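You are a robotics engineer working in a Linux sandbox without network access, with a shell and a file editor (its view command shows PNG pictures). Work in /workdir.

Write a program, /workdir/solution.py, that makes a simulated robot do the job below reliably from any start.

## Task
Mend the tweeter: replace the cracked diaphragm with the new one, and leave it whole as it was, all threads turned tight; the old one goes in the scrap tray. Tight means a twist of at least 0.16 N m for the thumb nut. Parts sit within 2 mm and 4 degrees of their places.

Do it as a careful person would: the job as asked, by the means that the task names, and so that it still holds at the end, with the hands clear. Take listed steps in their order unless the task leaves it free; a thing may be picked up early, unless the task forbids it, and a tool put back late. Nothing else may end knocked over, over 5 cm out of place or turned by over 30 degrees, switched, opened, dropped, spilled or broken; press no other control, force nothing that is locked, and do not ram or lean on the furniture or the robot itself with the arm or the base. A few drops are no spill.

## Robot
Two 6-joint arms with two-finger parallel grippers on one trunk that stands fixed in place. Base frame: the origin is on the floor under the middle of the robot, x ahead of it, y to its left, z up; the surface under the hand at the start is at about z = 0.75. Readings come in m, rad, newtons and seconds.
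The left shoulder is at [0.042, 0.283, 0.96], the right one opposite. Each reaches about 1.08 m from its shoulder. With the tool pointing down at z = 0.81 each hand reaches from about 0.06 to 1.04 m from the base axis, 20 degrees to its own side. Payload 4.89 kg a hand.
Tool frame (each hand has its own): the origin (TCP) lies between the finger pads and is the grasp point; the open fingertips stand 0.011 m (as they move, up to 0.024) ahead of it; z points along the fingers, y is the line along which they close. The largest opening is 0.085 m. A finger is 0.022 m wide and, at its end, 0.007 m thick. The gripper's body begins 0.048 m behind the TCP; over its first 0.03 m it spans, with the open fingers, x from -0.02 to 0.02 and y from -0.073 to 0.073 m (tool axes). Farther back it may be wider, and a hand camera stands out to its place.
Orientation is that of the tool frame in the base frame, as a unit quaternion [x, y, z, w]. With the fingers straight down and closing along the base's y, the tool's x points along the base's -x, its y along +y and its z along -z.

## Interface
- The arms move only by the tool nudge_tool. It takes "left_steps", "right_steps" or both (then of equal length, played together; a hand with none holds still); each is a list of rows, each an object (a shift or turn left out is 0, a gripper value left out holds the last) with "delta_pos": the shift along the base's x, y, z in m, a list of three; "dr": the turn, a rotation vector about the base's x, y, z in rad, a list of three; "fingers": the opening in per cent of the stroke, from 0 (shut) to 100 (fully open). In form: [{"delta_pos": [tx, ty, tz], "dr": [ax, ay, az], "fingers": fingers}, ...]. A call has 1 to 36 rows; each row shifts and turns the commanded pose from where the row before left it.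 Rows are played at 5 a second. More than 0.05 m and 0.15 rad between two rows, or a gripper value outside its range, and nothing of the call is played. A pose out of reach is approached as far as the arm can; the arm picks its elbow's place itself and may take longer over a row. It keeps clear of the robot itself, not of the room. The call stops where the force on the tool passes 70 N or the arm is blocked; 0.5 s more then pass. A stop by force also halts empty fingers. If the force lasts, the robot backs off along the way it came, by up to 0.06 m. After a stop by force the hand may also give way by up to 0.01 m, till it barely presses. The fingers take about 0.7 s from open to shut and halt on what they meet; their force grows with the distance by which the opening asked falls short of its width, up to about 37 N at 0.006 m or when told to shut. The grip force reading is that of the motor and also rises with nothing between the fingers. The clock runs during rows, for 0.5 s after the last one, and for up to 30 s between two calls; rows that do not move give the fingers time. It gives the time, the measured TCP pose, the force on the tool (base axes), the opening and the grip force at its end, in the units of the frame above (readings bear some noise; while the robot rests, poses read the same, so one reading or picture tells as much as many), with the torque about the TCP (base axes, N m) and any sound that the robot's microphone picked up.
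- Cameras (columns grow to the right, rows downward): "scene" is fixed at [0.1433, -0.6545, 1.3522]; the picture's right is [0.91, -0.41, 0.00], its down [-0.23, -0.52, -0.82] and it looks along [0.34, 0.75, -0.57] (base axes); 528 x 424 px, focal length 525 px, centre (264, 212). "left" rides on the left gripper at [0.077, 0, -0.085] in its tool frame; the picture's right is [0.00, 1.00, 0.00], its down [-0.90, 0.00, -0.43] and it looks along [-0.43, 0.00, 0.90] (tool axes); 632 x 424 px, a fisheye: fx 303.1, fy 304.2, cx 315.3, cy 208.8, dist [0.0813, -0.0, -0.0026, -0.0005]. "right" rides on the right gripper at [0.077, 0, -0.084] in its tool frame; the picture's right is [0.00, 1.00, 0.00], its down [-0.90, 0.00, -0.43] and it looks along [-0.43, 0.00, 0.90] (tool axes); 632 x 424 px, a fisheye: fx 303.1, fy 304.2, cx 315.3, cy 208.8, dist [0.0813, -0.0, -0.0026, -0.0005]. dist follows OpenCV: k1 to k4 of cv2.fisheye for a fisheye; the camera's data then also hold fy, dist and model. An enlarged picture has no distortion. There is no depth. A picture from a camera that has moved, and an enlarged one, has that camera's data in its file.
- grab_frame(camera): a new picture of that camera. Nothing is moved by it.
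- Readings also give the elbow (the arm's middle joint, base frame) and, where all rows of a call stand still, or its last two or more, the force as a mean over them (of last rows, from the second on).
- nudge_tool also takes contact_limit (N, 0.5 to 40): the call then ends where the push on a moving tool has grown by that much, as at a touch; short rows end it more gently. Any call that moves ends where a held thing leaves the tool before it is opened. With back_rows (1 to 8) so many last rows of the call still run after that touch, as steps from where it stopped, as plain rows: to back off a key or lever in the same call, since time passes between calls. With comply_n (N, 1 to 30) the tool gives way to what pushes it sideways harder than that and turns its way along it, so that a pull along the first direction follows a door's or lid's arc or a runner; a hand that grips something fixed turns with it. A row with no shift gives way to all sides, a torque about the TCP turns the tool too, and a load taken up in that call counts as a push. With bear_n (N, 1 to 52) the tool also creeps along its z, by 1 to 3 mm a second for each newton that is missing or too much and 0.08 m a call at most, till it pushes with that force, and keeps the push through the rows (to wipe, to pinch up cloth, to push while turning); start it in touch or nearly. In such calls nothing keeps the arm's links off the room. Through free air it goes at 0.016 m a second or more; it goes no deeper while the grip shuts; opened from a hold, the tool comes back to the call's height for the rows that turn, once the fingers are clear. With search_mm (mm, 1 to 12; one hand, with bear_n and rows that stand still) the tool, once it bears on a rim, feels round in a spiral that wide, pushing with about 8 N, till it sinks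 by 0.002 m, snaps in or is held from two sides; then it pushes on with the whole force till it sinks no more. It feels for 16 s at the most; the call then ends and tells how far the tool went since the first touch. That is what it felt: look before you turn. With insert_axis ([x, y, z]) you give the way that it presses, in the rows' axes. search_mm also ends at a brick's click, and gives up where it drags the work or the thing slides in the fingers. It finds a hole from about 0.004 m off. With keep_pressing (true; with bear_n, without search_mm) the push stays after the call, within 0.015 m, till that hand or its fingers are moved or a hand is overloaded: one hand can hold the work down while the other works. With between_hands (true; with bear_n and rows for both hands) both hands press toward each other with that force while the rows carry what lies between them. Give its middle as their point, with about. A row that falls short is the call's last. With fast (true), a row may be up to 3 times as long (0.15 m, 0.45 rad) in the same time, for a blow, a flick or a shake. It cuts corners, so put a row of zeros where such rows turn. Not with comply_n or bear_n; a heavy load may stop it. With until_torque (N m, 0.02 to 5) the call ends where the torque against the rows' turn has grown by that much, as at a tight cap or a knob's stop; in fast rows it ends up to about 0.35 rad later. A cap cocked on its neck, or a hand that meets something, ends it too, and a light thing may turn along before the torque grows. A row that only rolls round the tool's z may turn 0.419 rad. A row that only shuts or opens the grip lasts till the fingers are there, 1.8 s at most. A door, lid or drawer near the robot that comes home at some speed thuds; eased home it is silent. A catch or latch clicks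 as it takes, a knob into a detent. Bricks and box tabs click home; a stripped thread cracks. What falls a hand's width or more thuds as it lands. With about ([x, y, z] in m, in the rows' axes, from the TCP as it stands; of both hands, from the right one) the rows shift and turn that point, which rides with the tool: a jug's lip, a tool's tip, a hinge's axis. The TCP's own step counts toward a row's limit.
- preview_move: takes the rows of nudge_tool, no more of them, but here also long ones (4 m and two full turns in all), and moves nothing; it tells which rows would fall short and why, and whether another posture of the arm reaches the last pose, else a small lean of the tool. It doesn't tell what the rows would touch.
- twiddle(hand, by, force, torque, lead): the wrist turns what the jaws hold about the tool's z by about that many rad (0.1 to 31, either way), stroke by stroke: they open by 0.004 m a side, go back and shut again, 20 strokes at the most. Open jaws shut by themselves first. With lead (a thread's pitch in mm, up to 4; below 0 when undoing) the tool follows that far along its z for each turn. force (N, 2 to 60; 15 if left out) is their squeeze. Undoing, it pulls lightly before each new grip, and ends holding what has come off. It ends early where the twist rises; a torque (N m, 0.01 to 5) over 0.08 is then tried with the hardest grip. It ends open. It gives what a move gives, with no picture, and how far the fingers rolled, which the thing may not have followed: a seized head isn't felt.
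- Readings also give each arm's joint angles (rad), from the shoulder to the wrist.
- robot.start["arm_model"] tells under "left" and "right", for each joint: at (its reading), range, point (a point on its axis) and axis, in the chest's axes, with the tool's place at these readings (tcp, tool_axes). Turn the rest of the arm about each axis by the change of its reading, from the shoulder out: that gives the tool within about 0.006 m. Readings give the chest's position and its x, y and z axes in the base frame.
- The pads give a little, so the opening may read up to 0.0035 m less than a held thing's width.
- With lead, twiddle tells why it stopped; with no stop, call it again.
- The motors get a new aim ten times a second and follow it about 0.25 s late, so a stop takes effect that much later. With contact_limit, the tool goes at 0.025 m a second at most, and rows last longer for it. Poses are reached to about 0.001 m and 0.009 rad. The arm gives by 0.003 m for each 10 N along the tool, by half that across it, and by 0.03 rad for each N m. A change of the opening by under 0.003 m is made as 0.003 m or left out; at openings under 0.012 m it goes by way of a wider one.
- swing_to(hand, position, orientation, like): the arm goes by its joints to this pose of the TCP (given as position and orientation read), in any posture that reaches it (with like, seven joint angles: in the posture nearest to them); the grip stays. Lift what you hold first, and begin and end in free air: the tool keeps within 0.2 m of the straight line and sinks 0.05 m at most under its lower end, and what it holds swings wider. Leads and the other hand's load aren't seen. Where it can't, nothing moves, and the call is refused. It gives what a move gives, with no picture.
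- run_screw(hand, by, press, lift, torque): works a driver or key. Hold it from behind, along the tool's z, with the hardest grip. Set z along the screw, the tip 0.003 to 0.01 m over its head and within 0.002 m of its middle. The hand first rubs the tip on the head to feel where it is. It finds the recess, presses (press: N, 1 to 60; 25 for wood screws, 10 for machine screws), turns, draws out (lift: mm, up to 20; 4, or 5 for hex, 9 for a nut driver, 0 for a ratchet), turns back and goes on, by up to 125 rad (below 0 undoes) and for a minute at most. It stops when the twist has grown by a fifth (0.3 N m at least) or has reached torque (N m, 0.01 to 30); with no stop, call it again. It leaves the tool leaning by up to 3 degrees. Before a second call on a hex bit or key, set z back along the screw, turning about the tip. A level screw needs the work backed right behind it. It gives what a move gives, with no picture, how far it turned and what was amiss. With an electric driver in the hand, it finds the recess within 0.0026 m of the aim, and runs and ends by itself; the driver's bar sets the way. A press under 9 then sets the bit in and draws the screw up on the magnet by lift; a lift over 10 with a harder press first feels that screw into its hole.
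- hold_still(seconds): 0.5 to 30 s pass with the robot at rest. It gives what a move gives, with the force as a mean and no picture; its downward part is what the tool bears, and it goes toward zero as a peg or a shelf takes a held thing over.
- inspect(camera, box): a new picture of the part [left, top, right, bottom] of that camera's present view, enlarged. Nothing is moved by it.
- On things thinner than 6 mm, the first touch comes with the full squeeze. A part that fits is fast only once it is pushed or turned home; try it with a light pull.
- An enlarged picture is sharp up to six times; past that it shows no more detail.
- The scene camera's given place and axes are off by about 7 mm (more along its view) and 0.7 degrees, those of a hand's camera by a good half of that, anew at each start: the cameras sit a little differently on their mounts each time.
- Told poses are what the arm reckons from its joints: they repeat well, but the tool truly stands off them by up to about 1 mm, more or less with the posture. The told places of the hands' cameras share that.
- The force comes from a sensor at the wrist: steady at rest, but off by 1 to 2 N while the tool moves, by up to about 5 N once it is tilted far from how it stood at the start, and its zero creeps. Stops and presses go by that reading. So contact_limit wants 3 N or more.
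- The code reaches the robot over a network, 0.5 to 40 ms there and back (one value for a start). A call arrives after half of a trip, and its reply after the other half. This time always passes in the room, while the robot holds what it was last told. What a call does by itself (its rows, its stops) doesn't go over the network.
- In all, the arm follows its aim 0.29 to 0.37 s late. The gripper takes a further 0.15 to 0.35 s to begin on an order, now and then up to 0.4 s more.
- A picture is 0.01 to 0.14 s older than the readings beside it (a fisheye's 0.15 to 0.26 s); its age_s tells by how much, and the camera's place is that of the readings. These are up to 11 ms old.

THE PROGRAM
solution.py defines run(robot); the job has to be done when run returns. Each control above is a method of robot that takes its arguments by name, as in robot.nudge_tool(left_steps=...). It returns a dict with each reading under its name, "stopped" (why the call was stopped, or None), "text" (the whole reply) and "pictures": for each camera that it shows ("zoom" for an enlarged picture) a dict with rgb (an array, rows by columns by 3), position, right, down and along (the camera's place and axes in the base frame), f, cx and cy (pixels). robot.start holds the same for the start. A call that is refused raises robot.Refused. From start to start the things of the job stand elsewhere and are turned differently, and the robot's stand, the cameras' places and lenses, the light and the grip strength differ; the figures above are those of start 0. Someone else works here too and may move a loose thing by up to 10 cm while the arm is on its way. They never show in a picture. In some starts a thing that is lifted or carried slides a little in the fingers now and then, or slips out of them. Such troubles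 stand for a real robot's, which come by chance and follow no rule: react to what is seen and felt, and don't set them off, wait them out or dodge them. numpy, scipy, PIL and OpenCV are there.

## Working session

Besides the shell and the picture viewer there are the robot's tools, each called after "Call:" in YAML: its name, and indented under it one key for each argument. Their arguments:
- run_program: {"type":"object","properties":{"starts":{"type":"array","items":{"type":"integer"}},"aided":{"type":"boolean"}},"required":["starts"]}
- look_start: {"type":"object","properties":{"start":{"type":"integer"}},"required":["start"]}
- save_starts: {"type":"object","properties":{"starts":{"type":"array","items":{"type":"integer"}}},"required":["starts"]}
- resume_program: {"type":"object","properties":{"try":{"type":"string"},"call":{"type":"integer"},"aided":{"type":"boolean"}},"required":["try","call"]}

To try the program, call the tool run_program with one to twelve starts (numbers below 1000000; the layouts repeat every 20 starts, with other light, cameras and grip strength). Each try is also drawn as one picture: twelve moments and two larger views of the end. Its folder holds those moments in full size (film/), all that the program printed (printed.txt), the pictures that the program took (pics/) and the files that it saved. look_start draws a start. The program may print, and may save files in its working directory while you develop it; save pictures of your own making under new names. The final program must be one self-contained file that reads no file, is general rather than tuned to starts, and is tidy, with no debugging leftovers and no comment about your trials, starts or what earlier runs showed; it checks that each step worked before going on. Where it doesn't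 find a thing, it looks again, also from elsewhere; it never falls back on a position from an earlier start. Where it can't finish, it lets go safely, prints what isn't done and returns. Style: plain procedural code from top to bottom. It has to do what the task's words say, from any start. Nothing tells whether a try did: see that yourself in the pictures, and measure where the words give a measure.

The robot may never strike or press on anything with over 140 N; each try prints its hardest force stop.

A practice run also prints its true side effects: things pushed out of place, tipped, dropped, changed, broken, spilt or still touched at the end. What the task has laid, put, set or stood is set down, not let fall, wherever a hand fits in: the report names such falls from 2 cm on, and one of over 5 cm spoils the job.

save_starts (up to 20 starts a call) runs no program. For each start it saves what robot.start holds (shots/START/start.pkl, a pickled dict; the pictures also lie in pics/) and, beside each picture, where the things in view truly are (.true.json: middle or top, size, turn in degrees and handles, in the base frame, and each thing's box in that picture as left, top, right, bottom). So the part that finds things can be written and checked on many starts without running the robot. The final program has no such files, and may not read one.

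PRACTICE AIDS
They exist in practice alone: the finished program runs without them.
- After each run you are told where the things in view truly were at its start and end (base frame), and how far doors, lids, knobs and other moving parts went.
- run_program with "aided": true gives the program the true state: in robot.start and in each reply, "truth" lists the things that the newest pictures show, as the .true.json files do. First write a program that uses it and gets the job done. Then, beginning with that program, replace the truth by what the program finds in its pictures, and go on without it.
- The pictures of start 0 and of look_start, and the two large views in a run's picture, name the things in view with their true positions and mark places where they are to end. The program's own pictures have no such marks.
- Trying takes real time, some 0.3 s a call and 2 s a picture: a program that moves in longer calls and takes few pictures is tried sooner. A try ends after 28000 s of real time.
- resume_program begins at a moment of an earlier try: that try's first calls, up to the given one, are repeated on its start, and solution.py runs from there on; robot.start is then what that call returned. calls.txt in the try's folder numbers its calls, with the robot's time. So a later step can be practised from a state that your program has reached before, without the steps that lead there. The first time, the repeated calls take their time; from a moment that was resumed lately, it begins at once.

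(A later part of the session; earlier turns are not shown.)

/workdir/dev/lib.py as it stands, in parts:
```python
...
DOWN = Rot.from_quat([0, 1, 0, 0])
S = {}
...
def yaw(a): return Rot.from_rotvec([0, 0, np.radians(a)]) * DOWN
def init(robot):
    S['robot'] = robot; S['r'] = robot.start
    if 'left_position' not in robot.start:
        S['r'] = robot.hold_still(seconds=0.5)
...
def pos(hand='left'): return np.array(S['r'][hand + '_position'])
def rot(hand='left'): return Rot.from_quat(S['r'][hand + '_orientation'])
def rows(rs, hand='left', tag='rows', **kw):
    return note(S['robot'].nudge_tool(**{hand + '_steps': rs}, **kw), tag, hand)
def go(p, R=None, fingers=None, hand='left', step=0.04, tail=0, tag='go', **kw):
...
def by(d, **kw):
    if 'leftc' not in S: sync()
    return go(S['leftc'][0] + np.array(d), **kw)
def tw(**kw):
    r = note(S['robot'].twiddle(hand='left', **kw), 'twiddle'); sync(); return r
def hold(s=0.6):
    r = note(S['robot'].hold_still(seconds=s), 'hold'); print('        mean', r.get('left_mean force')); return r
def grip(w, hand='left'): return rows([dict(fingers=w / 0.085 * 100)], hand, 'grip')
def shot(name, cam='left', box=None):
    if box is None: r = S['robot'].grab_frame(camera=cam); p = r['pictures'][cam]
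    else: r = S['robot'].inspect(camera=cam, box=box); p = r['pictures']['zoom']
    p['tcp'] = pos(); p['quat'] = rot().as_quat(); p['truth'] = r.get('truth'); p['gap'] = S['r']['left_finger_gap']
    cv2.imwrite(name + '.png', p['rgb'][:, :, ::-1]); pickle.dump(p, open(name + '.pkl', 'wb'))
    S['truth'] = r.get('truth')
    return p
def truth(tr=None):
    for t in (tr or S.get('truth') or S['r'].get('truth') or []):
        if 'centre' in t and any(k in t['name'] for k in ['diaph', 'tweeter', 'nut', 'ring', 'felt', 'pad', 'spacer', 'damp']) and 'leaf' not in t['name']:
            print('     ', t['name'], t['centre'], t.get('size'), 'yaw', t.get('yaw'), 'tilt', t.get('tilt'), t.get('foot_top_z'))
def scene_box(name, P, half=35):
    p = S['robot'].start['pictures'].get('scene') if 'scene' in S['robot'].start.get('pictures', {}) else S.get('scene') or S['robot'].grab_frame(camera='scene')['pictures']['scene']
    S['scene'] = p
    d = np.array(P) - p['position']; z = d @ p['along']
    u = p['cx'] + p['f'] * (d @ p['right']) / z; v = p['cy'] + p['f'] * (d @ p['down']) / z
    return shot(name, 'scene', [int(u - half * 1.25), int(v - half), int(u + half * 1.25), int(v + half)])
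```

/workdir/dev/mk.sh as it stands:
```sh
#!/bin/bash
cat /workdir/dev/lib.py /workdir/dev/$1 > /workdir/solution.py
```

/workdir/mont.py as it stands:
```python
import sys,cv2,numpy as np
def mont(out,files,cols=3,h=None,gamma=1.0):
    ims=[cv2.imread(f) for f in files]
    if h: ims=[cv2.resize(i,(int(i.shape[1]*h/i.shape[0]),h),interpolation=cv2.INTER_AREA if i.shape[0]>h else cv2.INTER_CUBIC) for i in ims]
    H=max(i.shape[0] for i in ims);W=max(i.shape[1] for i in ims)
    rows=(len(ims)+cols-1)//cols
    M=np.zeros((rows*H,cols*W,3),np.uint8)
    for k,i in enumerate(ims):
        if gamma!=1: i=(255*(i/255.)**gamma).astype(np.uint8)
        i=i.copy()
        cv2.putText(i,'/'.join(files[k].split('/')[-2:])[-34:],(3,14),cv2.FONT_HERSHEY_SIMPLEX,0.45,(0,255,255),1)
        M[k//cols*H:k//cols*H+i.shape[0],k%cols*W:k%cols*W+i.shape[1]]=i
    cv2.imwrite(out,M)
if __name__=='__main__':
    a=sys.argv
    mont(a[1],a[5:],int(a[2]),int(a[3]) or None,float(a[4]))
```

Call:
resume_program:
  try: "004_start5"
  call: 45
  aided: true

```text
start 5: the program ran to its end; ended at 255 s after 10 calls; force stops 0; side effects: hd nut2 is still touched; picture: runs/005_start5/film.png
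truly, at the start (base frame, m): new diaphragm middle [0.437, 0.002, 0.768], turned -90.0 degrees; tweeter cover middle [0.392, 0.13, 0.822], turned -90.0 degrees; thumb nut middle [0.429, 0.13, 0.846], turned -90.0 degrees; thumb nut middle [0.374, 0.162, 0.846], turned -90.0 degrees; thumb nut middle [0.374, 0.098, 0.846], turned -90.0 degrees; scrap tray top [0.377, -0.115, 0.764], turned -90.0 degrees; heavy stapler lever middle [0.837, 0.335, 0.954], turned to -0.0 degrees (shut 0.0, open 32.0); paper roll middle [0.575, 0.305, 0.778], turned 180.0 degrees; tweeter leaflet middle [0.596, 0.043, 0.881], turned -90.0 degrees; staple strip middle [0.58, 0.39, 0.755], turned -90.0 degrees; pencil middle [0.64, 0.475, 0.753], turned -90.0 degrees; adding machine total key middle [0.729, -0.129, 0.781], slid to -0.0 (shut 0.0, open 0.003); hole punch lever middle [0.879, 0.114, 0.929], turned to -0.0 degrees (shut 0.0, open 34.0); adding machine zero key middle [0.729, -0.101, 0.781], slid to -0.0 (shut 0.0, open 0.003); pencil middle [0.64, 0.499, 0.753], turned -90.0 degrees; scrap tray middle [0.377, -0.115, 0.772], turned -90.0 degrees
truly, at the end (base frame, m): new diaphragm middle [0.437, 0.002, 0.768], turned -90.0 degrees; tweeter cover middle [0.392, 0.13, 0.822], turned -90.0 degrees; thumb nut middle [0.429, 0.13, 0.846], turned -90.0 degrees; thumb nut middle [0.373, 0.162, 0.878], turned 40.0 degrees; thumb nut middle [0.374, 0.098, 0.846], turned -90.0 degrees; scrap tray top [0.377, -0.115, 0.764], turned -90.0 degrees; tweeter magnet middle [0.392, 0.13, 0.804], turned -90.0 degrees; repair work board middle [0.392, 0.13, 0.758], turned -90.0 degrees; tweeter leaflet middle [0.596, 0.043, 0.881], turned -90.0 degrees; paper roll middle [0.575,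 0.305, 0.778], turned 180.0 degrees; scrap tray middle [0.377, -0.115, 0.772], turned -90.0 degrees; staple strip middle [0.58, 0.39, 0.755], turned -90.0 degrees; letter middle [0.618, -0.35, 0.752], turned -178.0 degrees; letter middle [0.618, -0.35, 0.751], turned 180.0 degrees; pencil middle [0.64, 0.475, 0.753], turned -90.0 degrees
truly, parts that move: heavy stapler lever turns from 0 (shut) to 32 (open) degrees: -0 at the start, -0 to -0 on the way, -0 at the end; adding machine total key slides from 0 (shut) to 3 (open) mm: -0 at the start, -0 to -0 on the way, -0 at the end; hole punch lever turns from 0 (shut) to 34 (open) degrees: -0 at the start, -0 to -0 on the way, -0 at the end; adding machine zero key slides from 0 (shut) to 3 (open) mm: -0 at the start, -0 to -0 on the way, -0 at the end; heavy stapler staple magazine slides from 0 (shut) to 85 (open) mm: 0 at the start, 0 to 0 on the way, 0 at the end
 [0.023, 0.023, 0.021] yaw 40.0 tilt 0 [0.839, 0.86]
      thumb nut [0.374, 0.098, 0.846] [0.023, 0.023, 0.021] yaw -90.0 tilt 0 [0.836, 0.857]
      tweeter magnet [0.392, 0.13, 0.804] [0.104, 0.104, 0.088] yaw -90.0 tilt 0 [0.76, 0.848]
twiddle    t=235.4 p=[0.3742 0.1622 0.8796] rv=[  1.29   0.71 129.07] F=[-0.5, -0.4, -0.2] T=[0.06, -0.07, 0.0] gap=0.0348 g=0.1 stop=None ['fingers rolled: -15.708', 'strokes: 6']
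      new diaphragm [0.437, 0.002, 0.768] [0.05, 0.05, 0.017] yaw -90.0 tilt 0 [0.76, 0.777]
      tweeter cover [0.392, 0.13, 0.822] [0.1, 0.1, 0.049] yaw -90.0 tilt 0 [0.798, 0.847]
      thumb nut [0.429, 0.13, 0.846] [0.023, 0.023, 0.021] yaw -90.0 tilt 0 [0.836, 0.857]
      thumb nut [0.374, 0.162, 0.852] [0.023, 0.023, 0.021] yaw -140.0 tilt 0 [0.842, 0.863]
      thumb nut [0.374, 0.098, 0.846] [0.023, 0.023, 0.021] yaw -90.0 tilt 0 [0.836, 0.857]
      tweeter magnet [0.392, 0.13, 0.804] [0.104, 0.104, 0.088] yaw -90.0 tilt 0 [0.76, 0.848]
twiddle    t=252.7 p=[0.3741 0.1631 0.8855] rv=[  1.29   0.86 129.07] F=[0.3, -0.4, -1.4] T=[0.08, 0.04, -0.02] gap=0.0228 g=38.4 stop=it has come off its thread and is still held ['fingers rolled: -3.142', 'strokes: 2', 'stopped: it has come off its thread and is still held']
      new diaphragm [0.437, 0.002, 0.768] [0.05, 0.05, 0.017] yaw -90.0 tilt 0 [0.76, 0.777]
      tweeter cover [0.392, 0.13, 0.822] [0.1, 0.1, 0.049] yaw -90.0 tilt 0 [0.798, 0.847]
      thumb nut [0.429, 0.13, 0.846] [0.023, 0.023, 0.021] yaw -90.0 tilt 0 [0.836, 0.857]
      thumb nut [0.374, 0.162, 0.858] [0.023, 0.023, 0.021] yaw 40.0 tilt 2 [0.847, 0.869]
      thumb nut [0.374, 0.098, 0.846] [0.023, 0.023, 0.021] yaw -90.0 tilt 0 [0.836, 0.857]
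      tweeter magnet [0.392, 0.13, 0.804] [0.104, 0.104, 0.088] yaw -90.0 tilt 0 [0.76, 0.848]
go         t=254.5 p=[0.3742 0.163  0.9052] rv=[  1.29   0.86 129.07] F=[-0.8, -0.5, -1.6] T=[0.09, -0.1, 0.0] gap=0.0228 g=37.3 stop=None 
      new diaphragm [0.437, 0.002, 0.768] [0.05, 0.05, 0.017] yaw -90.0 tilt 0 [0.76, 0.777]
      tweeter cover [0.392, 0.13, 0.822] [0.1, 0.1, 0.049] yaw -90.0 tilt 0 [0.798, 0.847]
      thumb nut [0.429, 0.13, 0.846] [0.023, 0.023, 0.021] yaw -90.0 tilt 0 [0.836, 0.857]
      thumb nut [0.374, 0.162, 0.878] [0.023, 0.023, 0.021] yaw 40.0 tilt 2 [0.867, 0.889]
      thumb nut [0.374, 0.098, 0.846] [0.023, 0.023, 0.021] yaw -90.0 tilt 0 [0.836, 0.857]
      tweeter magnet [0.392, 0.13, 0.804] [0.104, 0.104, 0.088] yaw -90.0 tilt 0 [0.76, 0.848]
```

```bash
cd /workdir/runs/005_start5; cut -c1-390 printed.txt | head -8; cat calls.txt | tail -12;  python3 ../../mont.py ../../pics/m.png 3 420 0.7 n0.png n1.png n2.png up.png s1.png
```

```text
twiddle    t=162.1 p=[0.3738 0.1623 0.8765] rv=[  0.43  -0.43 129.43] F=[0.2, 0.3, -0.4] T=[-0.03, 0.04, 0.0] gap=0.0348 g=0.0 stop=None ['fingers rolled: -14.835', 'strokes: 6']
      new diaphragm [0.437, 0.002, 0.768] [0.05, 0.05, 0.017] yaw -90.0 tilt 0 [0.76, 0.777]
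      tweeter cover [0.392, 0.13, 0.822] [0.1, 0.1, 0.049] yaw -90.0 tilt 0 [0.798, 0.847]
      thumb nut [0.429, 0.13, 0.846] [0.023, 0.023, 0.021] yaw -90.0 tilt 0 [0.836, 0.857]
      thumb nut [0.374, 0.162, 0.85] [0.023, 0.023, 0.021] yaw 40.0 tilt 0 [0.839, 0.86]
      thumb nut [0.374, 0.098, 0.846] [0.023, 0.023, 0.021] yaw -90.0 tilt 0 [0.836, 0.857]
      tweeter magnet [0.392, 0.13, 0.804] [0.104, 0.104, 0.088] yaw -90.0 tilt 0 [0.76, 0.848]
twiddle    t=235.4 p=[0.3742 0.1622 0.8796] rv=[  1.29   0.71 129.07] F=[-0.5, -0.4, -0.2] T=[0.06, -0.07, 0.0] gap=0.0348 g=0.1 stop=None ['fingers rolled: -15.708', 'strokes: 6']
44 61.3 s inspect
45 97.9 s twiddle
46 162.1 s twiddle
47 162.2 s inspect
48 235.4 s twiddle
49 235.4 s inspect
50 252.7 s twiddle
51 252.7 s inspect
52 254.5 s nudge_tool
53 254.5 s inspect
54 254.6 s grab_frame
55 254.6 s inspect
```

View /workdir/pics/m.png

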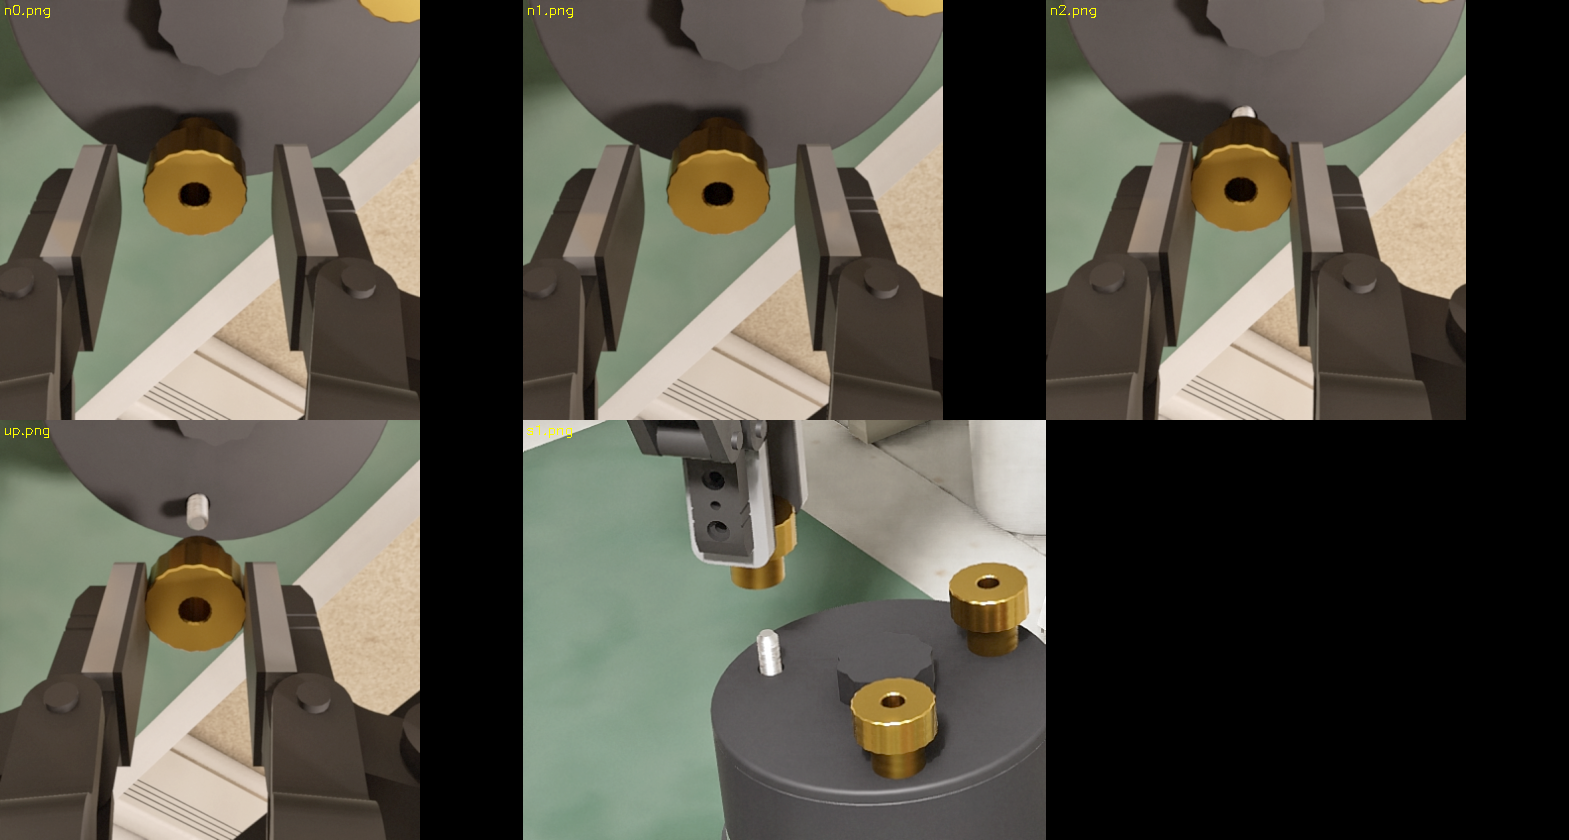

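```bash
cd /workdir/dev; cat > e3.py <<'E'
def run(robot):
    init(robot)
    B = [215, 170, 415, 370]
    C = np.array([0.392, 0.13])
    parks = [C + [0.06, 0.11], C + [0.0, 0.11], C + [-0.06, 0.11]]
    def park(i):
        by([0, 0, 0.02])
        go([*parks[i], 0.92], DOWN)
        shot(f'held{i}', box=B)
        go([*parks[i], 0.803], DOWN)
        go([*parks[i], 0.785], DOWN, step=0.001, contact_limit=4)
        grip(0.034)
        shot(f'parked{i}', box=B); truth()
        go([*parks[i], 0.92], DOWN)
    park(0)
    for i, p in [(1, [0.429, 0.13]), (2, [0.3735, 0.098])]:
        go([*p, 0.92], DOWN)
        go([*p, 0.871], DOWN, tail=2)
        for k in range(5):
            r = tw(by=-31, force=20, lead=-1.0)
            if r['left_finger_gap'] < 0.026: break
        by([0, 0, 0.02], step=0.004)
        park(i)
    go([*C, 0.92], DOWN, fingers=0.045)
    shot('cover', box=[165, 70, 465, 370]); truth()
E
./mk.sh e3.py
```

```text
(no output)
```

Call:
resume_program:
  try: "005_start5"
  call: 52
  aided: true

```text
start 5: the program ran to its end; ended at 660 s after 38 calls; force stops 0; side effects: none; picture: runs/006_start5/film.png
truly, at the start (base frame, m): new diaphragm middle [0.437, 0.002, 0.768], turned -90.0 degrees; tweeter cover middle [0.392, 0.13, 0.822], turned -90.0 degrees; thumb nut middle [0.429, 0.13, 0.846], turned -90.0 degrees; thumb nut middle [0.374, 0.162, 0.846], turned -90.0 degrees; thumb nut middle [0.374, 0.098, 0.846], turned -90.0 degrees; scrap tray top [0.377, -0.115, 0.764], turned -90.0 degrees; heavy stapler lever middle [0.837, 0.335, 0.954], turned to -0.0 degrees (shut 0.0, open 32.0); paper roll middle [0.575, 0.305, 0.778], turned 180.0 degrees; tweeter leaflet middle [0.596, 0.043, 0.881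], turned -90.0 degrees; staple strip middle [0.58, 0.39, 0.755], turned -90.0 degrees; pencil middle [0.64, 0.475, 0.753], turned -90.0 degrees; adding machine total key middle [0.729, -0.129, 0.781], slid to -0.0 (shut 0.0, open 0.003); hole punch lever middle [0.879, 0.114, 0.929], turned to -0.0 degrees (shut 0.0, open 34.0); adding machine zero key middle [0.729, -0.101, 0.781], slid to -0.0 (shut 0.0, open 0.003); pencil middle [0.64, 0.499, 0.753], turned -90.0 degrees; scrap tray middle [0.377, -0.115, 0.772], turned -90.0 degrees
truly, at the end (base frame, m): new diaphragm middle [0.437, 0.002, 0.768], turned -90.0 degrees; tweeter cover middle [0.392, 0.13, 0.822], turned -90.0 degrees; thumb nut middle [0.391, 0.24, 0.77], turned -90.0 degrees; thumb nut middle [0.452, 0.239, 0.77], turned -88.0 degrees; thumb nut middle [0.331, 0.241, 0.77], turned -89.0 degrees; scrap tray top [0.377, -0.115, 0.764], turned -90.0 degrees; tweeter magnet middle [0.392, 0.13, 0.804], turned -90.0 degrees; repair work board middle [0.392, 0.13, 0.758], turned -90.0 degrees; tweeter leaflet middle [0.596, 0.043, 0.881], turned -90.0 degrees; scrap tray middle [0.377, -0.115, 0.772], turned -90.0 degrees; paper roll middle [0.575, 0.305, 0.778], turned 180.0 degrees; staple strip middle [0.58, 0.39, 0.755], turned -90.0 degrees; letter middle [0.618, -0.35, 0.752], turned -178.0 degrees; letter middle [0.618, -0.35, 0.751], turned 180.0 degrees; adding machine zero key middle [0.729, -0.101, 0.781], slid to -0.0 (shut 0.0, open 0.003); adding machine one key middle [0.756, -0.073, 0.787], slid to -0.0 (shut 0.0, open 0.003)
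truly, parts that move: heavy stapler lever turns from 0 (shut) to 32 (open) degrees: -0 at the start, -0 to -0 on the way, -0 at the end; adding machine total key slides from 0 (shut) to 3 (open) mm: -0 at the start, -0 to -0 on the way, -0 at the end; hole punch lever turns from 0 (shut) to 34 (open) degrees: -0 at the start, -0 to -0 on the way, -0 at the end; adding machine zero key slides from 0 (shut) to 3 (open) mm: -0 at the start, -0 to -0 on the way, -0 at the end; adding machine one key slides from 0 (shut) to 3 (open) mm: -0 at the start, -0 to -0 on the way, -0 at the end; adding machine two key slides from 0 (shut) to 3 (open) mm: -0 at the start, -0 to -0 on the way, -0 at the end
9, -0.7] T=[0.15, -0.02, 0.0] gap=0.0228 g=37.9 stop=it has come off its thread and is still held ['fingers rolled: -9.425', 'strokes: 4', 'stopped: it has come off its thread and is still held']
go         t=647.6 p=[0.3734 0.0987 0.9013] rv=[  0.14   0.28 119.74] F=[-0.8, -0.5, -1.1] T=[0.09, -0.12, 0.0] gap=0.0228 g=38.1 stop=None 
go         t=648.4 p=[0.3737 0.0985 0.9215] rv=[  0.14   0.28 119.74] F=[-0.8, -0.1, -1.2] T=[0.03, -0.1, 0.0] gap=0.0228 g=37.7 stop=None 
go         t=652.0 p=[0.3314 0.2413 0.9195] rv=[ 0.11 -0.11  0.34] F=[-0.4, -0.8, -0.2] T=[0.15, -0.07, 0.0] gap=0.0228 g=37.9 stop=None 
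go         t=653.2 p=[0.3313 0.2406 0.8035] rv=[ 0.   -0.23  0.23] F=[-0.9, -0.8, -0.9] T=[0.13, -0.11, 0.0] gap=0.0228 g=37.7 stop=None 
go         t=656.0 p=[0.3318 0.2414 0.7948] rv=[ 0.   -0.11  0.23] F=[0.0, -0.4, -0.4] T=[0.07, 0.02, 0.0] gap=0.0228 g=38.1 stop=stopped in row 12 (left hand): the force on the tool changed by as much as was asked; the commanded pose now l []
grip       t=657.2 p=[0.3319 0.2415 0.7948] rv=[ 0.   -0.11  0.23] F=[0.1, -0.6, -0.6] T=[0.09, 0.03, 0.0] gap=0.0336 g=0.0 stop=None 
      new diaphragm [0.437, 0.002, 0.768] [0.05, 0.05, 0.017] yaw -90.0 tilt 0 [0.76, 0.777]
      tweeter cover [0.392, 0.13, 0.822] [0.1, 0.1, 0.049] yaw -90.0 tilt 0 [0.798, 0.847]
      thumb nut [0.391, 0.24, 0.77] [0.023, 0.023, 0.021] yaw -90.0 tilt 0 [0.76, 0.781]
      thumb nut [0.452, 0.239, 0.77] [0.023, 0.023, 0.021] yaw -88.0 tilt 0 [0.76, 0.781]
      thumb nut [0.331, 0.241, 0.77] [0.023, 0.023, 0.021] yaw -89.0 tilt 0 [0.76, 0.781]
      tweeter magnet [0.392, 0.13, 0.804] [0.104, 0.104, 0.088] yaw -90.0 tilt 0 [0.76, 0.848]
go         t=658.7 p=[0.3315 0.241  0.9195] rv=[-0.11 -0.23  0.34] F=[0.1, 0.2, -0.9] T=[-0.01, 0.02, 0.0] gap=0.0336 g=0.0 stop=None 
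go         t=660.0 p=[0.3912 0.1305 0.9201] rv=[ 0.11 -0.11  0.34] F=[-0.8, -0.5, -0.6] T=[0.08, -0.08, 0.0] gap=0.0448 g=0.0 stop=None 
      new diaphragm [0.437, 0.002, 0.768] [0.05, 0.05, 0.017] yaw -90.0 tilt 0 [0.76, 0.777]
      tweeter cover [0.392, 0.13, 0.822] [0.1, 0.1, 0.049] yaw -90.0 tilt 0 [0.798, 0.847]
      thumb nut [0.391, 0.24, 0.77] [0.023, 0.023, 0.021] yaw -90.0 tilt 0 [0.76, 0.781]
      thumb nut [0.452, 0.239, 0.77] [0.023, 0.023, 0.021] yaw -88.0 tilt 0 [0.76, 0.781]
      thumb nut [0.331, 0.241, 0.77] [0.023, 0.023, 0.021] yaw -89.0 tilt 0 [0.76, 0.781]
      tweeter magnet [0.392, 0.13, 0.804] [0.104, 0.104, 0.088] yaw -90.0 tilt 0 [0.76, 0.848]
```

```bash
cd /workdir/runs/006_start5; cut -c1-330 printed.txt; cat calls.txt | tail -3;  python3 ../../mont.py ../../pics/m.png 4 420 0.7 held?.png cover.png parked?.png
```

```text
go         t=255.3 p=[0.3742 0.1629 0.9254] rv=[  1.29   0.86 129.07] F=[0.0, -1.0, -1.6] T=[0.15, -0.01, -0.01] gap=0.0228 g=37.9 stop=None 
go         t=259.3 p=[0.4528 0.2396 0.9201] rv=[-0.23  0.11  0.11] F=[-0.9, -0.7, -1.6] T=[0.11, -0.12, 0.0] gap=0.0228 g=37.8 stop=None 
go         t=260.5 p=[0.4524 0.2395 0.8035] rv=[-0.23  0.11  0.23] F=[-0.3, -1.8, -0.5] T=[0.29, -0.03, 0.0] gap=0.0228 g=37.3 stop=None 
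go         t=262.5 p=[0.4526 0.2397 0.7983] rv=[-0.23  0.11  0.23] F=[0.2, -1.4, -0.1] T=[0.19, 0.0, 0.01] gap=0.0228 g=37.7 stop=stopped in row 7 (left hand): the force on the tool changed by as much as was asked; the commanded pose now li []
grip       t=263.7 p=[0.4526 0.2397 0.7984] rv=[-0.23  0.11  0.23] F=[0.0, -1.1, -0.4] T=[0.16, 0.01, 0.0] gap=0.034 g=0.0 stop=None 
      new diaphragm [0.437, 0.002, 0.768] [0.05, 0.05, 0.017] yaw -90.0 tilt 0 [0.76, 0.777]
      tweeter cover [0.392, 0.13, 0.822] [0.1, 0.1, 0.049] yaw -90.0 tilt 0 [0.798, 0.847]
      thumb nut [0.429, 0.13, 0.846] [0.023, 0.023, 0.021] yaw -90.0 tilt 0 [0.836, 0.857]
      thumb nut [0.452, 0.239, 0.77] [0.023, 0.023, 0.021] yaw -88.0 tilt 0 [0.76, 0.781]
      thumb nut [0.374, 0.098, 0.846] [0.023, 0.023, 0.021] yaw -90.0 tilt 0 [0.836, 0.857]
      tweeter magnet [0.392, 0.13, 0.804] [0.104, 0.104, 0.088] yaw -90.0 tilt 0 [0.76, 0.848]
go         t=265.1 p=[0.452  0.2397 0.9196] rv=[-0.23  0.11  0.23] F=[-1.0, -0.8, -1.0] T=[0.13, -0.13, 0.0] gap=0.034 g=0.1 stop=None 
go         t=266.3 p=[0.4289 0.1293 0.9194] rv=[0.11 0.11 0.23] F=[-0.6, -0.7, -1.2] T=[0.13, -0.08, 0.01] gap=0.0336 g=0.1 stop=None 
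go         t=267.7 p=[0.4296 0.1291 0.8706] rv=[-0.23  0.11  0.23] F=[-0.3, -0.7, -0.8] T=[0.11, -0.04, 0.01] gap=0.0336 g=0.1 stop=None 
twiddle    t=331.7 p=[0.4293 0.1299 0.8734] rv=[ -1.    -0.14 130.05] F=[-0.5, -0.8, -0.8] T=[0.13, -0.07, -0.01] gap=0.0348 g=0.2 stop=None ['fingers rolled: -14.835', 'strokes: 6']
twiddle    t=405.1 p=[0.429  0.1303 0.8759] rv=[ -0.29  -0.29 130.61] F=[0.0, -0.3, -1.1] T=[0.06, 0.01, -0.02] gap=0.0348 g=0.2 stop=None ['fingers rolled: -15.708', 'strokes: 6']
twiddle    t=449.4 p=[0.4295 0.13   0.8825] rv=[  0.57   0.14 130.46] F=[-1.3, 0.0, -1.4] T=[0.03, -0.18, 0.0] gap=0.0228 g=37.9 stop=it has come off its thread and is still held ['fingers rolled: -9.425', 'strokes: 4', 'stopped: it has come off its thread and is still held']
go         t=451.2 p=[0.4291 0.1301 0.9027] rv=[  0.57   0.14 130.46] F=[-0.2, -0.3, -1.0] T=[0.06, -0.02, -0.01] gap=0.0228 g=38.1 stop=None 
go         t=452.0 p=[0.4289 0.1302 0.9221] rv=[  0.57   0.14 130.46] F=[-0.4, -0.2, -1.9] T=[0.04, -0.04, -0.01] gap=0.0228 g=38.3 stop=None 
go         t=456.0 p=[0.3925 0.2406 0.9206] rv=[ 0.23 -0.11  0.46] F=[-0.7, -0.2, -0.8] T=[0.05, -0.1, 0.0] gap=0.0228 g=38.1 stop=None 
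go         t=457.2 p=[0.3914 0.2405 0.8042] rv=[ 0.23 -0.11  0.46] F=[0.0, -0.5, -0.5] T=[0.07, 0.02, 0.01] gap=0.0228 g=37.6 stop=None 
go         t=460.1 p=[0.392  0.2406 0.7959] rv=[ 0.23 -0.11  0.46] F=[0.1, -1.0, -0.7] T=[0.13, 0.0, 0.01] gap=0.0228 g=37.7 stop=stopped in row 12 (left hand): the force on the tool changed by as much as was asked; the commanded pose now l []
grip       t=461.2 p=[0.392  0.2406 0.796 ] rv=[ 0.23 -0.11  0.46] F=[-0.2, -0.8, -0.5] T=[0.13, -0.01, 0.01] gap=0.0336 g=0.1 stop=None 
      new diaphragm [0.437, 0.002, 0.768] [0.05, 0.05, 0.017] yaw -90.0 tilt 0 [0.76, 0.777]
      tweeter cover [0.392, 0.13, 0.822] [0.1, 0.1, 0.049] yaw -90.0 tilt 0 [0.798, 0.847]
      thumb nut [0.391, 0.24, 0.77] [0.023, 0.023, 0.021] yaw -90.0 tilt 0 [0.76, 0.781]
      thumb nut [0.452, 0.239, 0.77] [0.023, 0.023, 0.021] yaw -88.0 tilt 0 [0.76, 0.781]
      thumb nut [0.374, 0.098, 0.846] [0.023, 0.023, 0.021] yaw -90.0 tilt 0 [0.836, 0.857]
      tweeter magnet [0.392, 0.13, 0.804] [0.104, 0.104, 0.088] yaw -90.0 tilt 0 [0.76, 0.848]
go         t=462.7 p=[0.3919 0.2404 0.92  ] rv=[ 0.23 -0.23  0.46] F=[-0.7, 0.1, -0.9] T=[0.0, -0.1, -0.01] gap=0.034 g=0.0 stop=None 
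go         t=464.1 p=[0.3731 0.0987 0.9194] rv=[ 0.46 -0.11  0.46] F=[0.0, -0.4, -0.1] T=[0.07, 0.01, -0.01] gap=0.0336 g=0.1 stop=None 
go         t=465.4 p=[0.3735 0.0988 0.8703] rv=[ 0.23 -0.11  0.57] F=[-0.8, -0.8, -0.1] T=[0.14, -0.11, 0.01] gap=0.0336 g=0.1 stop=None 
twiddle    t=529.4 p=[0.3736 0.0979 0.8732] rv=[ -0.    -0.69 119.74] F=[-0.3, -0.9, -0.5] T=[0.13, -0.02, 0.0] gap=0.0348 g=0.0 stop=None ['fingers rolled: -14.661', 'strokes: 6']
twiddle    t=602.5 p=[0.3738 0.0983 0.875 ] rv=[  0.69   0.42 119.74] F=[-0.3, 0.2, -0.7] T=[-0.01, -0.03, 0.0] gap=0.0348 g=0.0 stop=None ['fingers rolled: -15.708', 'strokes: 6']
twiddle    t=645.8 p=[0.3739 0.0982 0.8819] rv=[  0.14   0.28 119.74] F=[-0.2, -0.9, -0.7] T=[0.15, -0.02, 0.0] gap=0.0228 g=37.9 stop=it has come off its thread and is still held ['fingers rolled: -9.425', 'strokes: 4', 'stopped: it has come off its thread and is still held']
go         t=647.6 p=[0.3734 0.0987 0.9013] rv=[  0.14   0.28 119.74] F=[-0.8, -0.5, -1.1] T=[0.09, -0.12, 0.0] gap=0.0228 g=38.1 stop=None 
go         t=648.4 p=[0.3737 0.0985 0.9215] rv=[  0.14   0.28 119.74] F=[-0.8, -0.1, -1.2] T=[0.03, -0.1, 0.0] gap=0.0228 g=37.7 stop=None 
go         t=652.0 p=[0.3314 0.2413 0.9195] rv=[ 0.11 -0.11  0.34] F=[-0.4, -0.8, -0.2] T=[0.15, -0.07, 0.0] gap=0.0228 g=37.9 stop=None 
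go         t=653.2 p=[0.3313 0.2406 0.8035] rv=[ 0.   -0.23  0.23] F=[-0.9, -0.8, -0.9] T=[0.13, -0.11, 0.0] gap=0.0228 g=37.7 stop=None 
go         t=656.0 p=[0.3318 0.2414 0.7948] rv=[ 0.   -0.11  0.23] F=[0.0, -0.4, -0.4] T=[0.07, 0.02, 0.0] gap=0.0228 g=38.1 stop=stopped in row 12 (left hand): the force on the tool changed by as much as was asked; the commanded pose now l []
grip       t=657.2 p=[0.3319 0.2415 0.7948] rv=[ 0.   -0.11  0.23] F=[0.1, -0.6, -0.6] T=[0.09, 0.03, 0.0] gap=0.0336 g=0.0 stop=None 
      new diaphragm [0.437, 0.002, 0.768] [0.05, 0.05, 0.017] yaw -90.0 tilt 0 [0.76, 0.777]
      tweeter cover [0.392, 0.13, 0.822] [0.1, 0.1, 0.049] yaw -90.0 tilt 0 [0.798, 0.847]
      thumb nut [0.391, 0.24, 0.77] [0.023, 0.023, 0.021] yaw -90.0 tilt 0 [0.76, 0.781]
      thumb nut [0.452, 0.239, 0.77] [0.023, 0.023, 0.021] yaw -88.0 tilt 0 [0.76, 0.781]
      thumb nut [0.331, 0.241, 0.77] [0.023, 0.023, 0.021] yaw -89.0 tilt 0 [0.76, 0.781]
      tweeter magnet [0.392, 0.13, 0.804] [0.104, 0.104, 0.088] yaw -90.0 tilt 0 [0.76, 0.848]
go         t=658.7 p=[0.3315 0.241  0.9195] rv=[-0.11 -0.23  0.34] F=[0.1, 0.2, -0.9] T=[-0.01, 0.02, 0.0] gap=0.0336 g=0.0 stop=None 
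go         t=660.0 p=[0.3912 0.1305 0.9201] rv=[ 0.11 -0.11  0.34] F=[-0.8, -0.5, -0.6] T=[0.08, -0.08, 0.0] gap=0.0448 g=0.0 stop=None 
      new diaphragm [0.437, 0.002, 0.768] [0.05, 0.05, 0.017] yaw -90.0 tilt 0 [0.76, 0.777]
      tweeter cover [0.392, 0.13, 0.822] [0.1, 0.1, 0.049] yaw -90.0 tilt 0 [0.798, 0.847]
      thumb nut [0.391, 0.24, 0.77] [0.023, 0.023, 0.021] yaw -90.0 tilt 0 [0.76, 0.781]
      thumb nut [0.452, 0.239, 0.77] [0.023, 0.023, 0.021] yaw -88.0 tilt 0 [0.76, 0.781]
      thumb nut [0.331, 0.241, 0.77] [0.023, 0.023, 0.021] yaw -89.0 tilt 0 [0.76, 0.781]
      tweeter magnet [0.392, 0.13, 0.804] [0.104, 0.104, 0.088] yaw -90.0 tilt 0 [0.76, 0.848]
88 658.7 s nudge_tool
89 660.0 s nudge_tool
90 660.1 s inspect
```

View /workdir/pics/m.png

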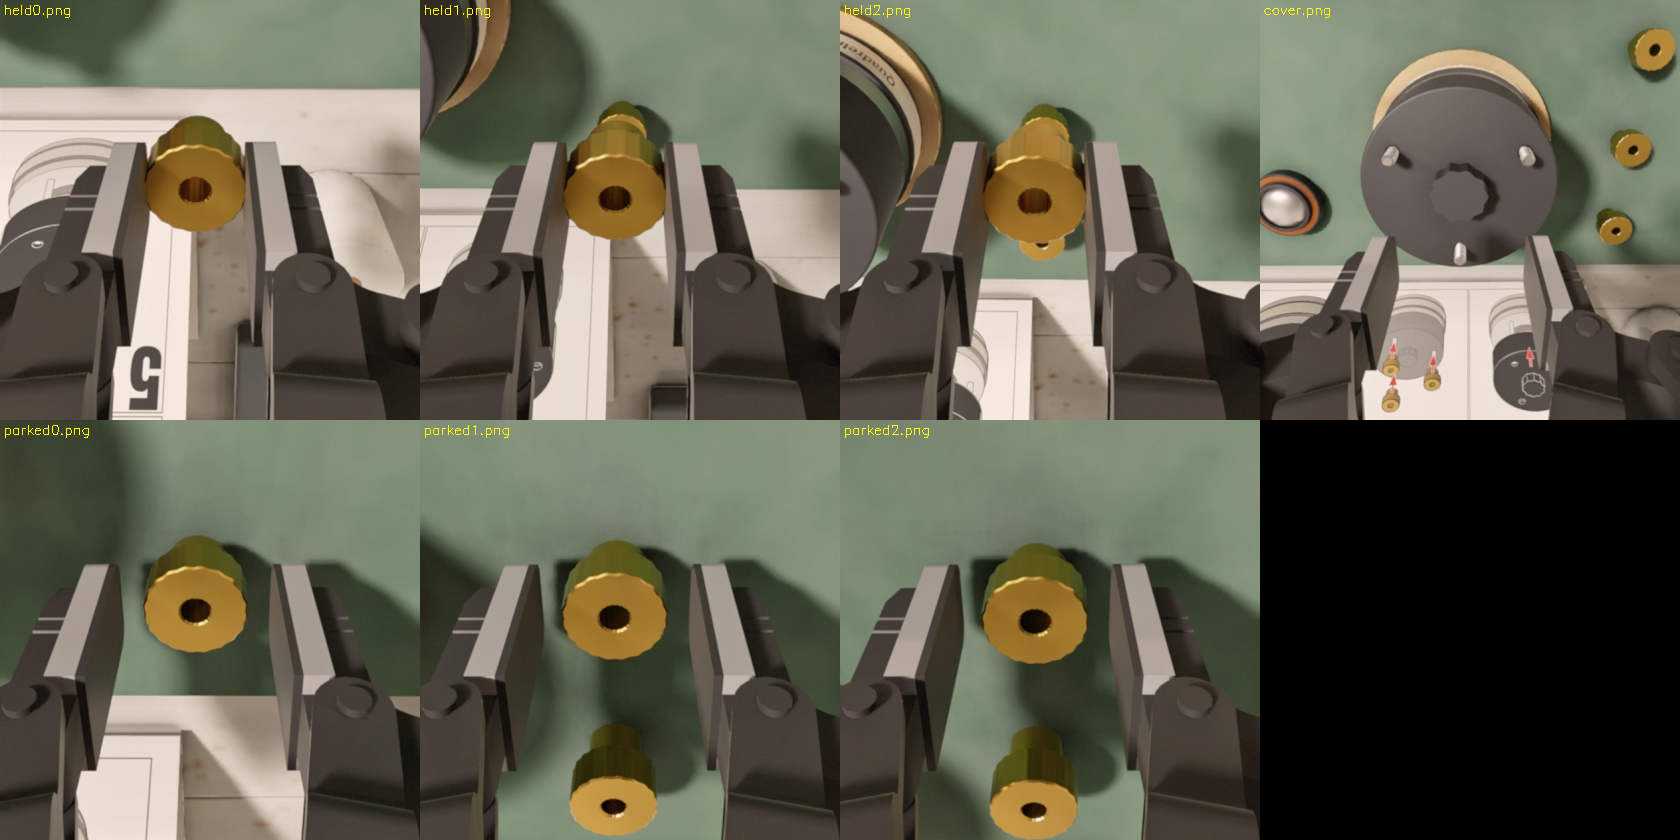

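```bash
cd /workdir/dev; cat >> lib.py <<'E'
def q6(): return S['r']['left_joint angles'][6]
def rollrows(a, step=0.41):
    n = int(np.ceil(abs(a) / step)); return [dict(dr=[0, 0, a / n]) for _ in range(n)]
def roll(a, step=0.41, pre=[], post=[], **kw):
    r = rows(pre + rollrows(a, step) + post, tag='roll', **kw)
    pc, Rc = S['leftc']
    dz = sum(np.array(x.get('delta_pos', [0, 0, 0])) for x in pre + post) if pre + post else 0
    S['leftc'] = (pc + dz, Rot.from_rotvec([0, 0, a]) * Rc)
    if r['stopped']:
        e = (rot() * S['leftc'][1].inv()).as_rotvec()
        S['leftc'] = (S['leftc'][0], Rot.from_rotvec([0, 0, e[2]]) * S['leftc'][1])
    return r
def F(w): return dict(fingers=w / 0.085 * 100)
def fine(p, R=DOWN, tol=0.0004, n=4):
    p = np.array(p, float); c = p.copy()
    go(c, R)
    for i in range(n):
        e = p - pos()
        if np.linalg.norm(e) < tol: break
        c = c + 0.7 * e
        go(c, R, tag='fine')
E
cat > e4.py <<'E'
def run(robot):
    init(robot)
    B = [215, 170, 415, 370]
    go([0.40, -0.40, 1.12], DOWN, hand='right')
    C = np.array([0.392, 0.13])
    go([0.392, 0.30, 1.05], DOWN, fingers=0.034)
    parks = [C + [0.06, 0.10], C + [0.0, 0.10], C + [-0.06, 0.10]]
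    for i, p in enumerate([[0.3735, 0.162], [0.429, 0.13], [0.3735, 0.098]]):
        go([*p, 0.92], DOWN)
        go([*p, 0.871], DOWN)
        roll(-2.85 - q6())
        for k in range(7):
            roll(5.7, pre=[F(0.019)])
            if i == 0: shot(f'n{k}', box=B); truth()
            if k < 6: roll(-5.7, pre=[F(0.032)], post=[dict(delta_pos=[0, 0, 0.0009])])
        by([0, 0, 0.012], step=0.002, contact_limit=6)
        by([0, 0, 0.02])
        roll(0.4 - q6())
        go([*parks[i], 0.92], DOWN)
        shot(f'held{i}', box=B)
        go([*parks[i], 0.799], DOWN)
        go([*parks[i], 0.785], DOWN, step=0.001, contact_limit=4)
        grip(0.034)
        go([*parks[i], 0.92], DOWN)
    go([*C, 0.92], DOWN, fingers=0.040)
    shot('cover', box=[165, 70, 465, 370]); truth()
    R = yaw(30)
    go([*C, 0.8605], R, step=0.02)
    shot('cover1', box=[140, 70, 490, 420]); scene_box('s1', [*C, 0.84])
    grip(0.0)
    shot('cover2', box=[140, 70, 490, 420])
    by([0, 0, 0.01], step=0.002, contact_limit=15); hold()
    by([0, 0, 0.05], step=0.005); hold()
    shot('cover3', box=[140, 70, 490, 420]); scene_box('s2', [*C, 0.84]); truth()
    P = C + [0.0, 0.20]
    go([*P, 0.93], R)
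    go([*P, 0.83], R)
    go([*P, 0.81], R, step=0.001, contact_limit=4)
    shot('cover4', box=[140, 70, 490, 420]); truth()
    grip(0.04)
    go([*P, 0.93], R)
    go([*C, 0.90], DOWN)
    shot('in0', box=[165, 70, 465, 370]); truth(); scene_box('s3', [*C, 0.81], 30); truth()
E
./mk.sh e4.py
```

```text
(no output)
```

Call:
run_program:
  starts: [5]
  aided: true

```text
start 5: the program ran to its end; ended at 236 s after 106 calls; force stops 0; side effects: none; picture: runs/007_start5/film.png
truly, at the start (base frame, m): new diaphragm middle [0.437, 0.002, 0.768], turned -90.0 degrees; tweeter cover middle [0.392, 0.13, 0.822], turned -90.0 degrees; thumb nut middle [0.429, 0.13, 0.846], turned -90.0 degrees; thumb nut middle [0.374, 0.162, 0.846], turned -90.0 degrees; thumb nut middle [0.374, 0.098, 0.846], turned -90.0 degrees; scrap tray top [0.377, -0.115, 0.764], turned -90.0 degrees; heavy stapler lever middle [0.837, 0.335, 0.954], turned to -0.0 degrees (shut 0.0, open 32.0); paper roll middle [0.575, 0.305, 0.778], turned 180.0 degrees; tweeter leaflet middle [0.596, 0.043, 0.881], turned -90.0 degrees; staple strip middle [0.58, 0.39, 0.755], turned -90.0 degrees; pencil middle [0.64, 0.475, 0.753], turned -90.0 degrees; adding machine total key middle [0.729, -0.129, 0.781], slid to -0.0 (shut 0.0, open 0.003); hole punch lever middle [0.879, 0.114, 0.929], turned to -0.0 degrees (shut 0.0, open 34.0); adding machine zero key middle [0.729, -0.101, 0.781], slid to -0.0 (shut 0.0, open 0.003); pencil middle [0.64, 0.499, 0.753], turned -90.0 degrees; scrap tray middle [0.377, -0.115, 0.772], turned -90.0 degrees
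truly, at the end (base frame, m): new diaphragm middle [0.437, 0.002, 0.768], turned -90.0 degrees; spacer ring middle [0.392, 0.13, 0.815], turned -90.0 degrees; damping pad middle [0.392, 0.13, 0.824], turned -90.0 degrees; tweeter cover middle [0.392, 0.33, 0.784], turned -90.0 degrees; thumb nut middle [0.391, 0.23, 0.77], turned -111.0 degrees; thumb nut middle [0.451, 0.23, 0.77], turned -123.0 degrees; thumb nut middle [0.331, 0.23, 0.77], turned -105.0 degrees; cracked diaphragm middle [0.392, 0.13, 0.806], turned -90.0 degrees; scrap tray top [0.377, -0.115, 0.764], turned -90.0 degrees; tweeter magnet middle [0.392, 0.13, 0.804], turned -90.0 degrees; repair work board middle [0.392, 0.13, 0.758], turned -90.0 degrees; tweeter leaflet middle [0.596, 0.043, 0.881], turned -90.0 degrees; scrap tray middle [0.377, -0.115, 0.772], turned -90.0 degrees; paper roll middle [0.575, 0.305, 0.778], turned 180.0 degrees; staple strip middle [0.58, 0.39, 0.755], turned -90.0 degrees; adding machine zero key middle [0.729, -0.101, 0.781], slid to -0.0 (shut 0.0, open 0.003)
truly, parts that move: heavy stapler lever turns from 0 (shut) to 32 (open) degrees: -0 at the start, -0 to -0 on the way, -0 at the end; adding machine total key slides from 0 (shut) to 3 (open) mm: -0 at the start, -0 to -0 on the way, -0 at the end; hole punch lever turns from 0 (shut) to 34 (open) degrees: -0 at the start, -0 to -0 on the way, -0 at the end; adding machine zero key slides from 0 (shut) to 3 (open) mm: -0 at the start, -0 to -0 on the way, -0 at the end; heavy stapler staple magazine slides from 0 (shut) to 85 (open) mm: 0 at the start, 0 to 0 on the way, 0 at the end; adding machine one key slides from 0 (shut) to 3 (open) mm: -0 at the start, -0 to -0 on the way, -0 at the end; adding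 machine two key slides from 0 (shut) to 3 (open) mm: -0 at the start, -0 to -0 on the way, -0 at the end
 0.33, 0.784] [0.1, 0.1, 0.049] yaw -90.0 tilt 0 [0.76, 0.809]
      thumb nut [0.391, 0.23, 0.77] [0.023, 0.023, 0.021] yaw -111.0 tilt 0 [0.76, 0.781]
      thumb nut [0.451, 0.23, 0.77] [0.023, 0.023, 0.021] yaw -123.0 tilt 0 [0.76, 0.781]
      thumb nut [0.331, 0.23, 0.77] [0.023, 0.023, 0.021] yaw -105.0 tilt 0 [0.76, 0.781]
      tweeter magnet [0.392, 0.13, 0.804] [0.104, 0.104, 0.088] yaw -90.0 tilt 0 [0.76, 0.848]
grip       t=233.4 p=[0.392  0.3302 0.8224] rv=[ 0.12  0.12 29.91] F=[-0.4, -0.5, -0.8] T=[0.09, -0.05, 0.02] gap=0.0396 g=0.0 stop=None 
go         t=234.6 p=[0.3913 0.3299 0.9302] rv=[ 0.12  0.   29.91] F=[0.1, -0.7, -0.4] T=[0.11, 0.02, -0.01] gap=0.0396 g=0.0 stop=None 
go         t=236.4 p=[0.3911 0.1305 0.8994] rv=[ 0.46 -0.11  0.  ] F=[-0.3, -0.8, -0.9] T=[0.14, -0.03, -0.01] gap=0.0396 g=0.2 stop=None 
      new diaphragm [0.437, 0.002, 0.768] [0.05, 0.05, 0.017] yaw -90.0 tilt 0 [0.76, 0.777]
      spacer ring [0.392, 0.13, 0.815] [0.05, 0.05, 0.014] yaw -90.0 tilt 0 [0.808, 0.822]
      damping pad [0.392, 0.13, 0.824] [0.042, 0.042, 0.013] yaw -90.0 tilt 0 [0.818, 0.831]
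      tweeter cover [0.392, 0.33, 0.784] [0.1, 0.1, 0.049] yaw -90.0 tilt 0 [0.76, 0.809]
      thumb nut [0.391, 0.23, 0.77] [0.023, 0.023, 0.021] yaw -111.0 tilt 0 [0.76, 0.781]
      thumb nut [0.451, 0.23, 0.77] [0.023, 0.023, 0.021] yaw -123.0 tilt 0 [0.76, 0.781]
      thumb nut [0.331, 0.23, 0.77] [0.023, 0.023, 0.021] yaw -105.0 tilt 0 [0.76, 0.781]
      cracked diaphragm [0.392, 0.13, 0.806] [0.05, 0.05, 0.017] yaw -90.0 tilt 0 [0.798, 0.815]
      tweeter magnet [0.392, 0.13, 0.804] [0.104, 0.104, 0.088] yaw -90.0 tilt 0 [0.76, 0.848]
      new diaphragm [0.437, 0.002, 0.768] [0.05, 0.05, 0.017] yaw -90.0 tilt 0 [0.76, 0.777]
      spacer ring [0.392, 0.13, 0.815] [0.05, 0.05, 0.014] yaw -90.0 tilt 0 [0.808, 0.822]
      damping pad [0.392, 0.13, 0.824] [0.042, 0.042, 0.013] yaw -90.0 tilt 0 [0.818, 0.831]
      tweeter cover [0.392, 0.33, 0.784] [0.1, 0.1, 0.049] yaw -90.0 tilt 0 [0.76, 0.809]
      thumb nut [0.391, 0.23, 0.77] [0.023, 0.023, 0.021] yaw -111.0 tilt 0 [0.76, 0.781]
      thumb nut [0.451, 0.23, 0.77] [0.023, 0.023, 0.021] yaw -123.0 tilt 0 [0.76, 0.781]
      thumb nut [0.331, 0.23, 0.77] [0.023, 0.023, 0.021] yaw -105.0 tilt 0 [0.76, 0.781]
      cracked diaphragm [0.392, 0.13, 0.806] [0.05, 0.05, 0.017] yaw -90.0 tilt 0 [0.798, 0.815]
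      tweeter magnet [0.392, 0.13, 0.804] [0.104, 0.104, 0.088] yaw -90.0 tilt 0 [0.76, 0.848]
```

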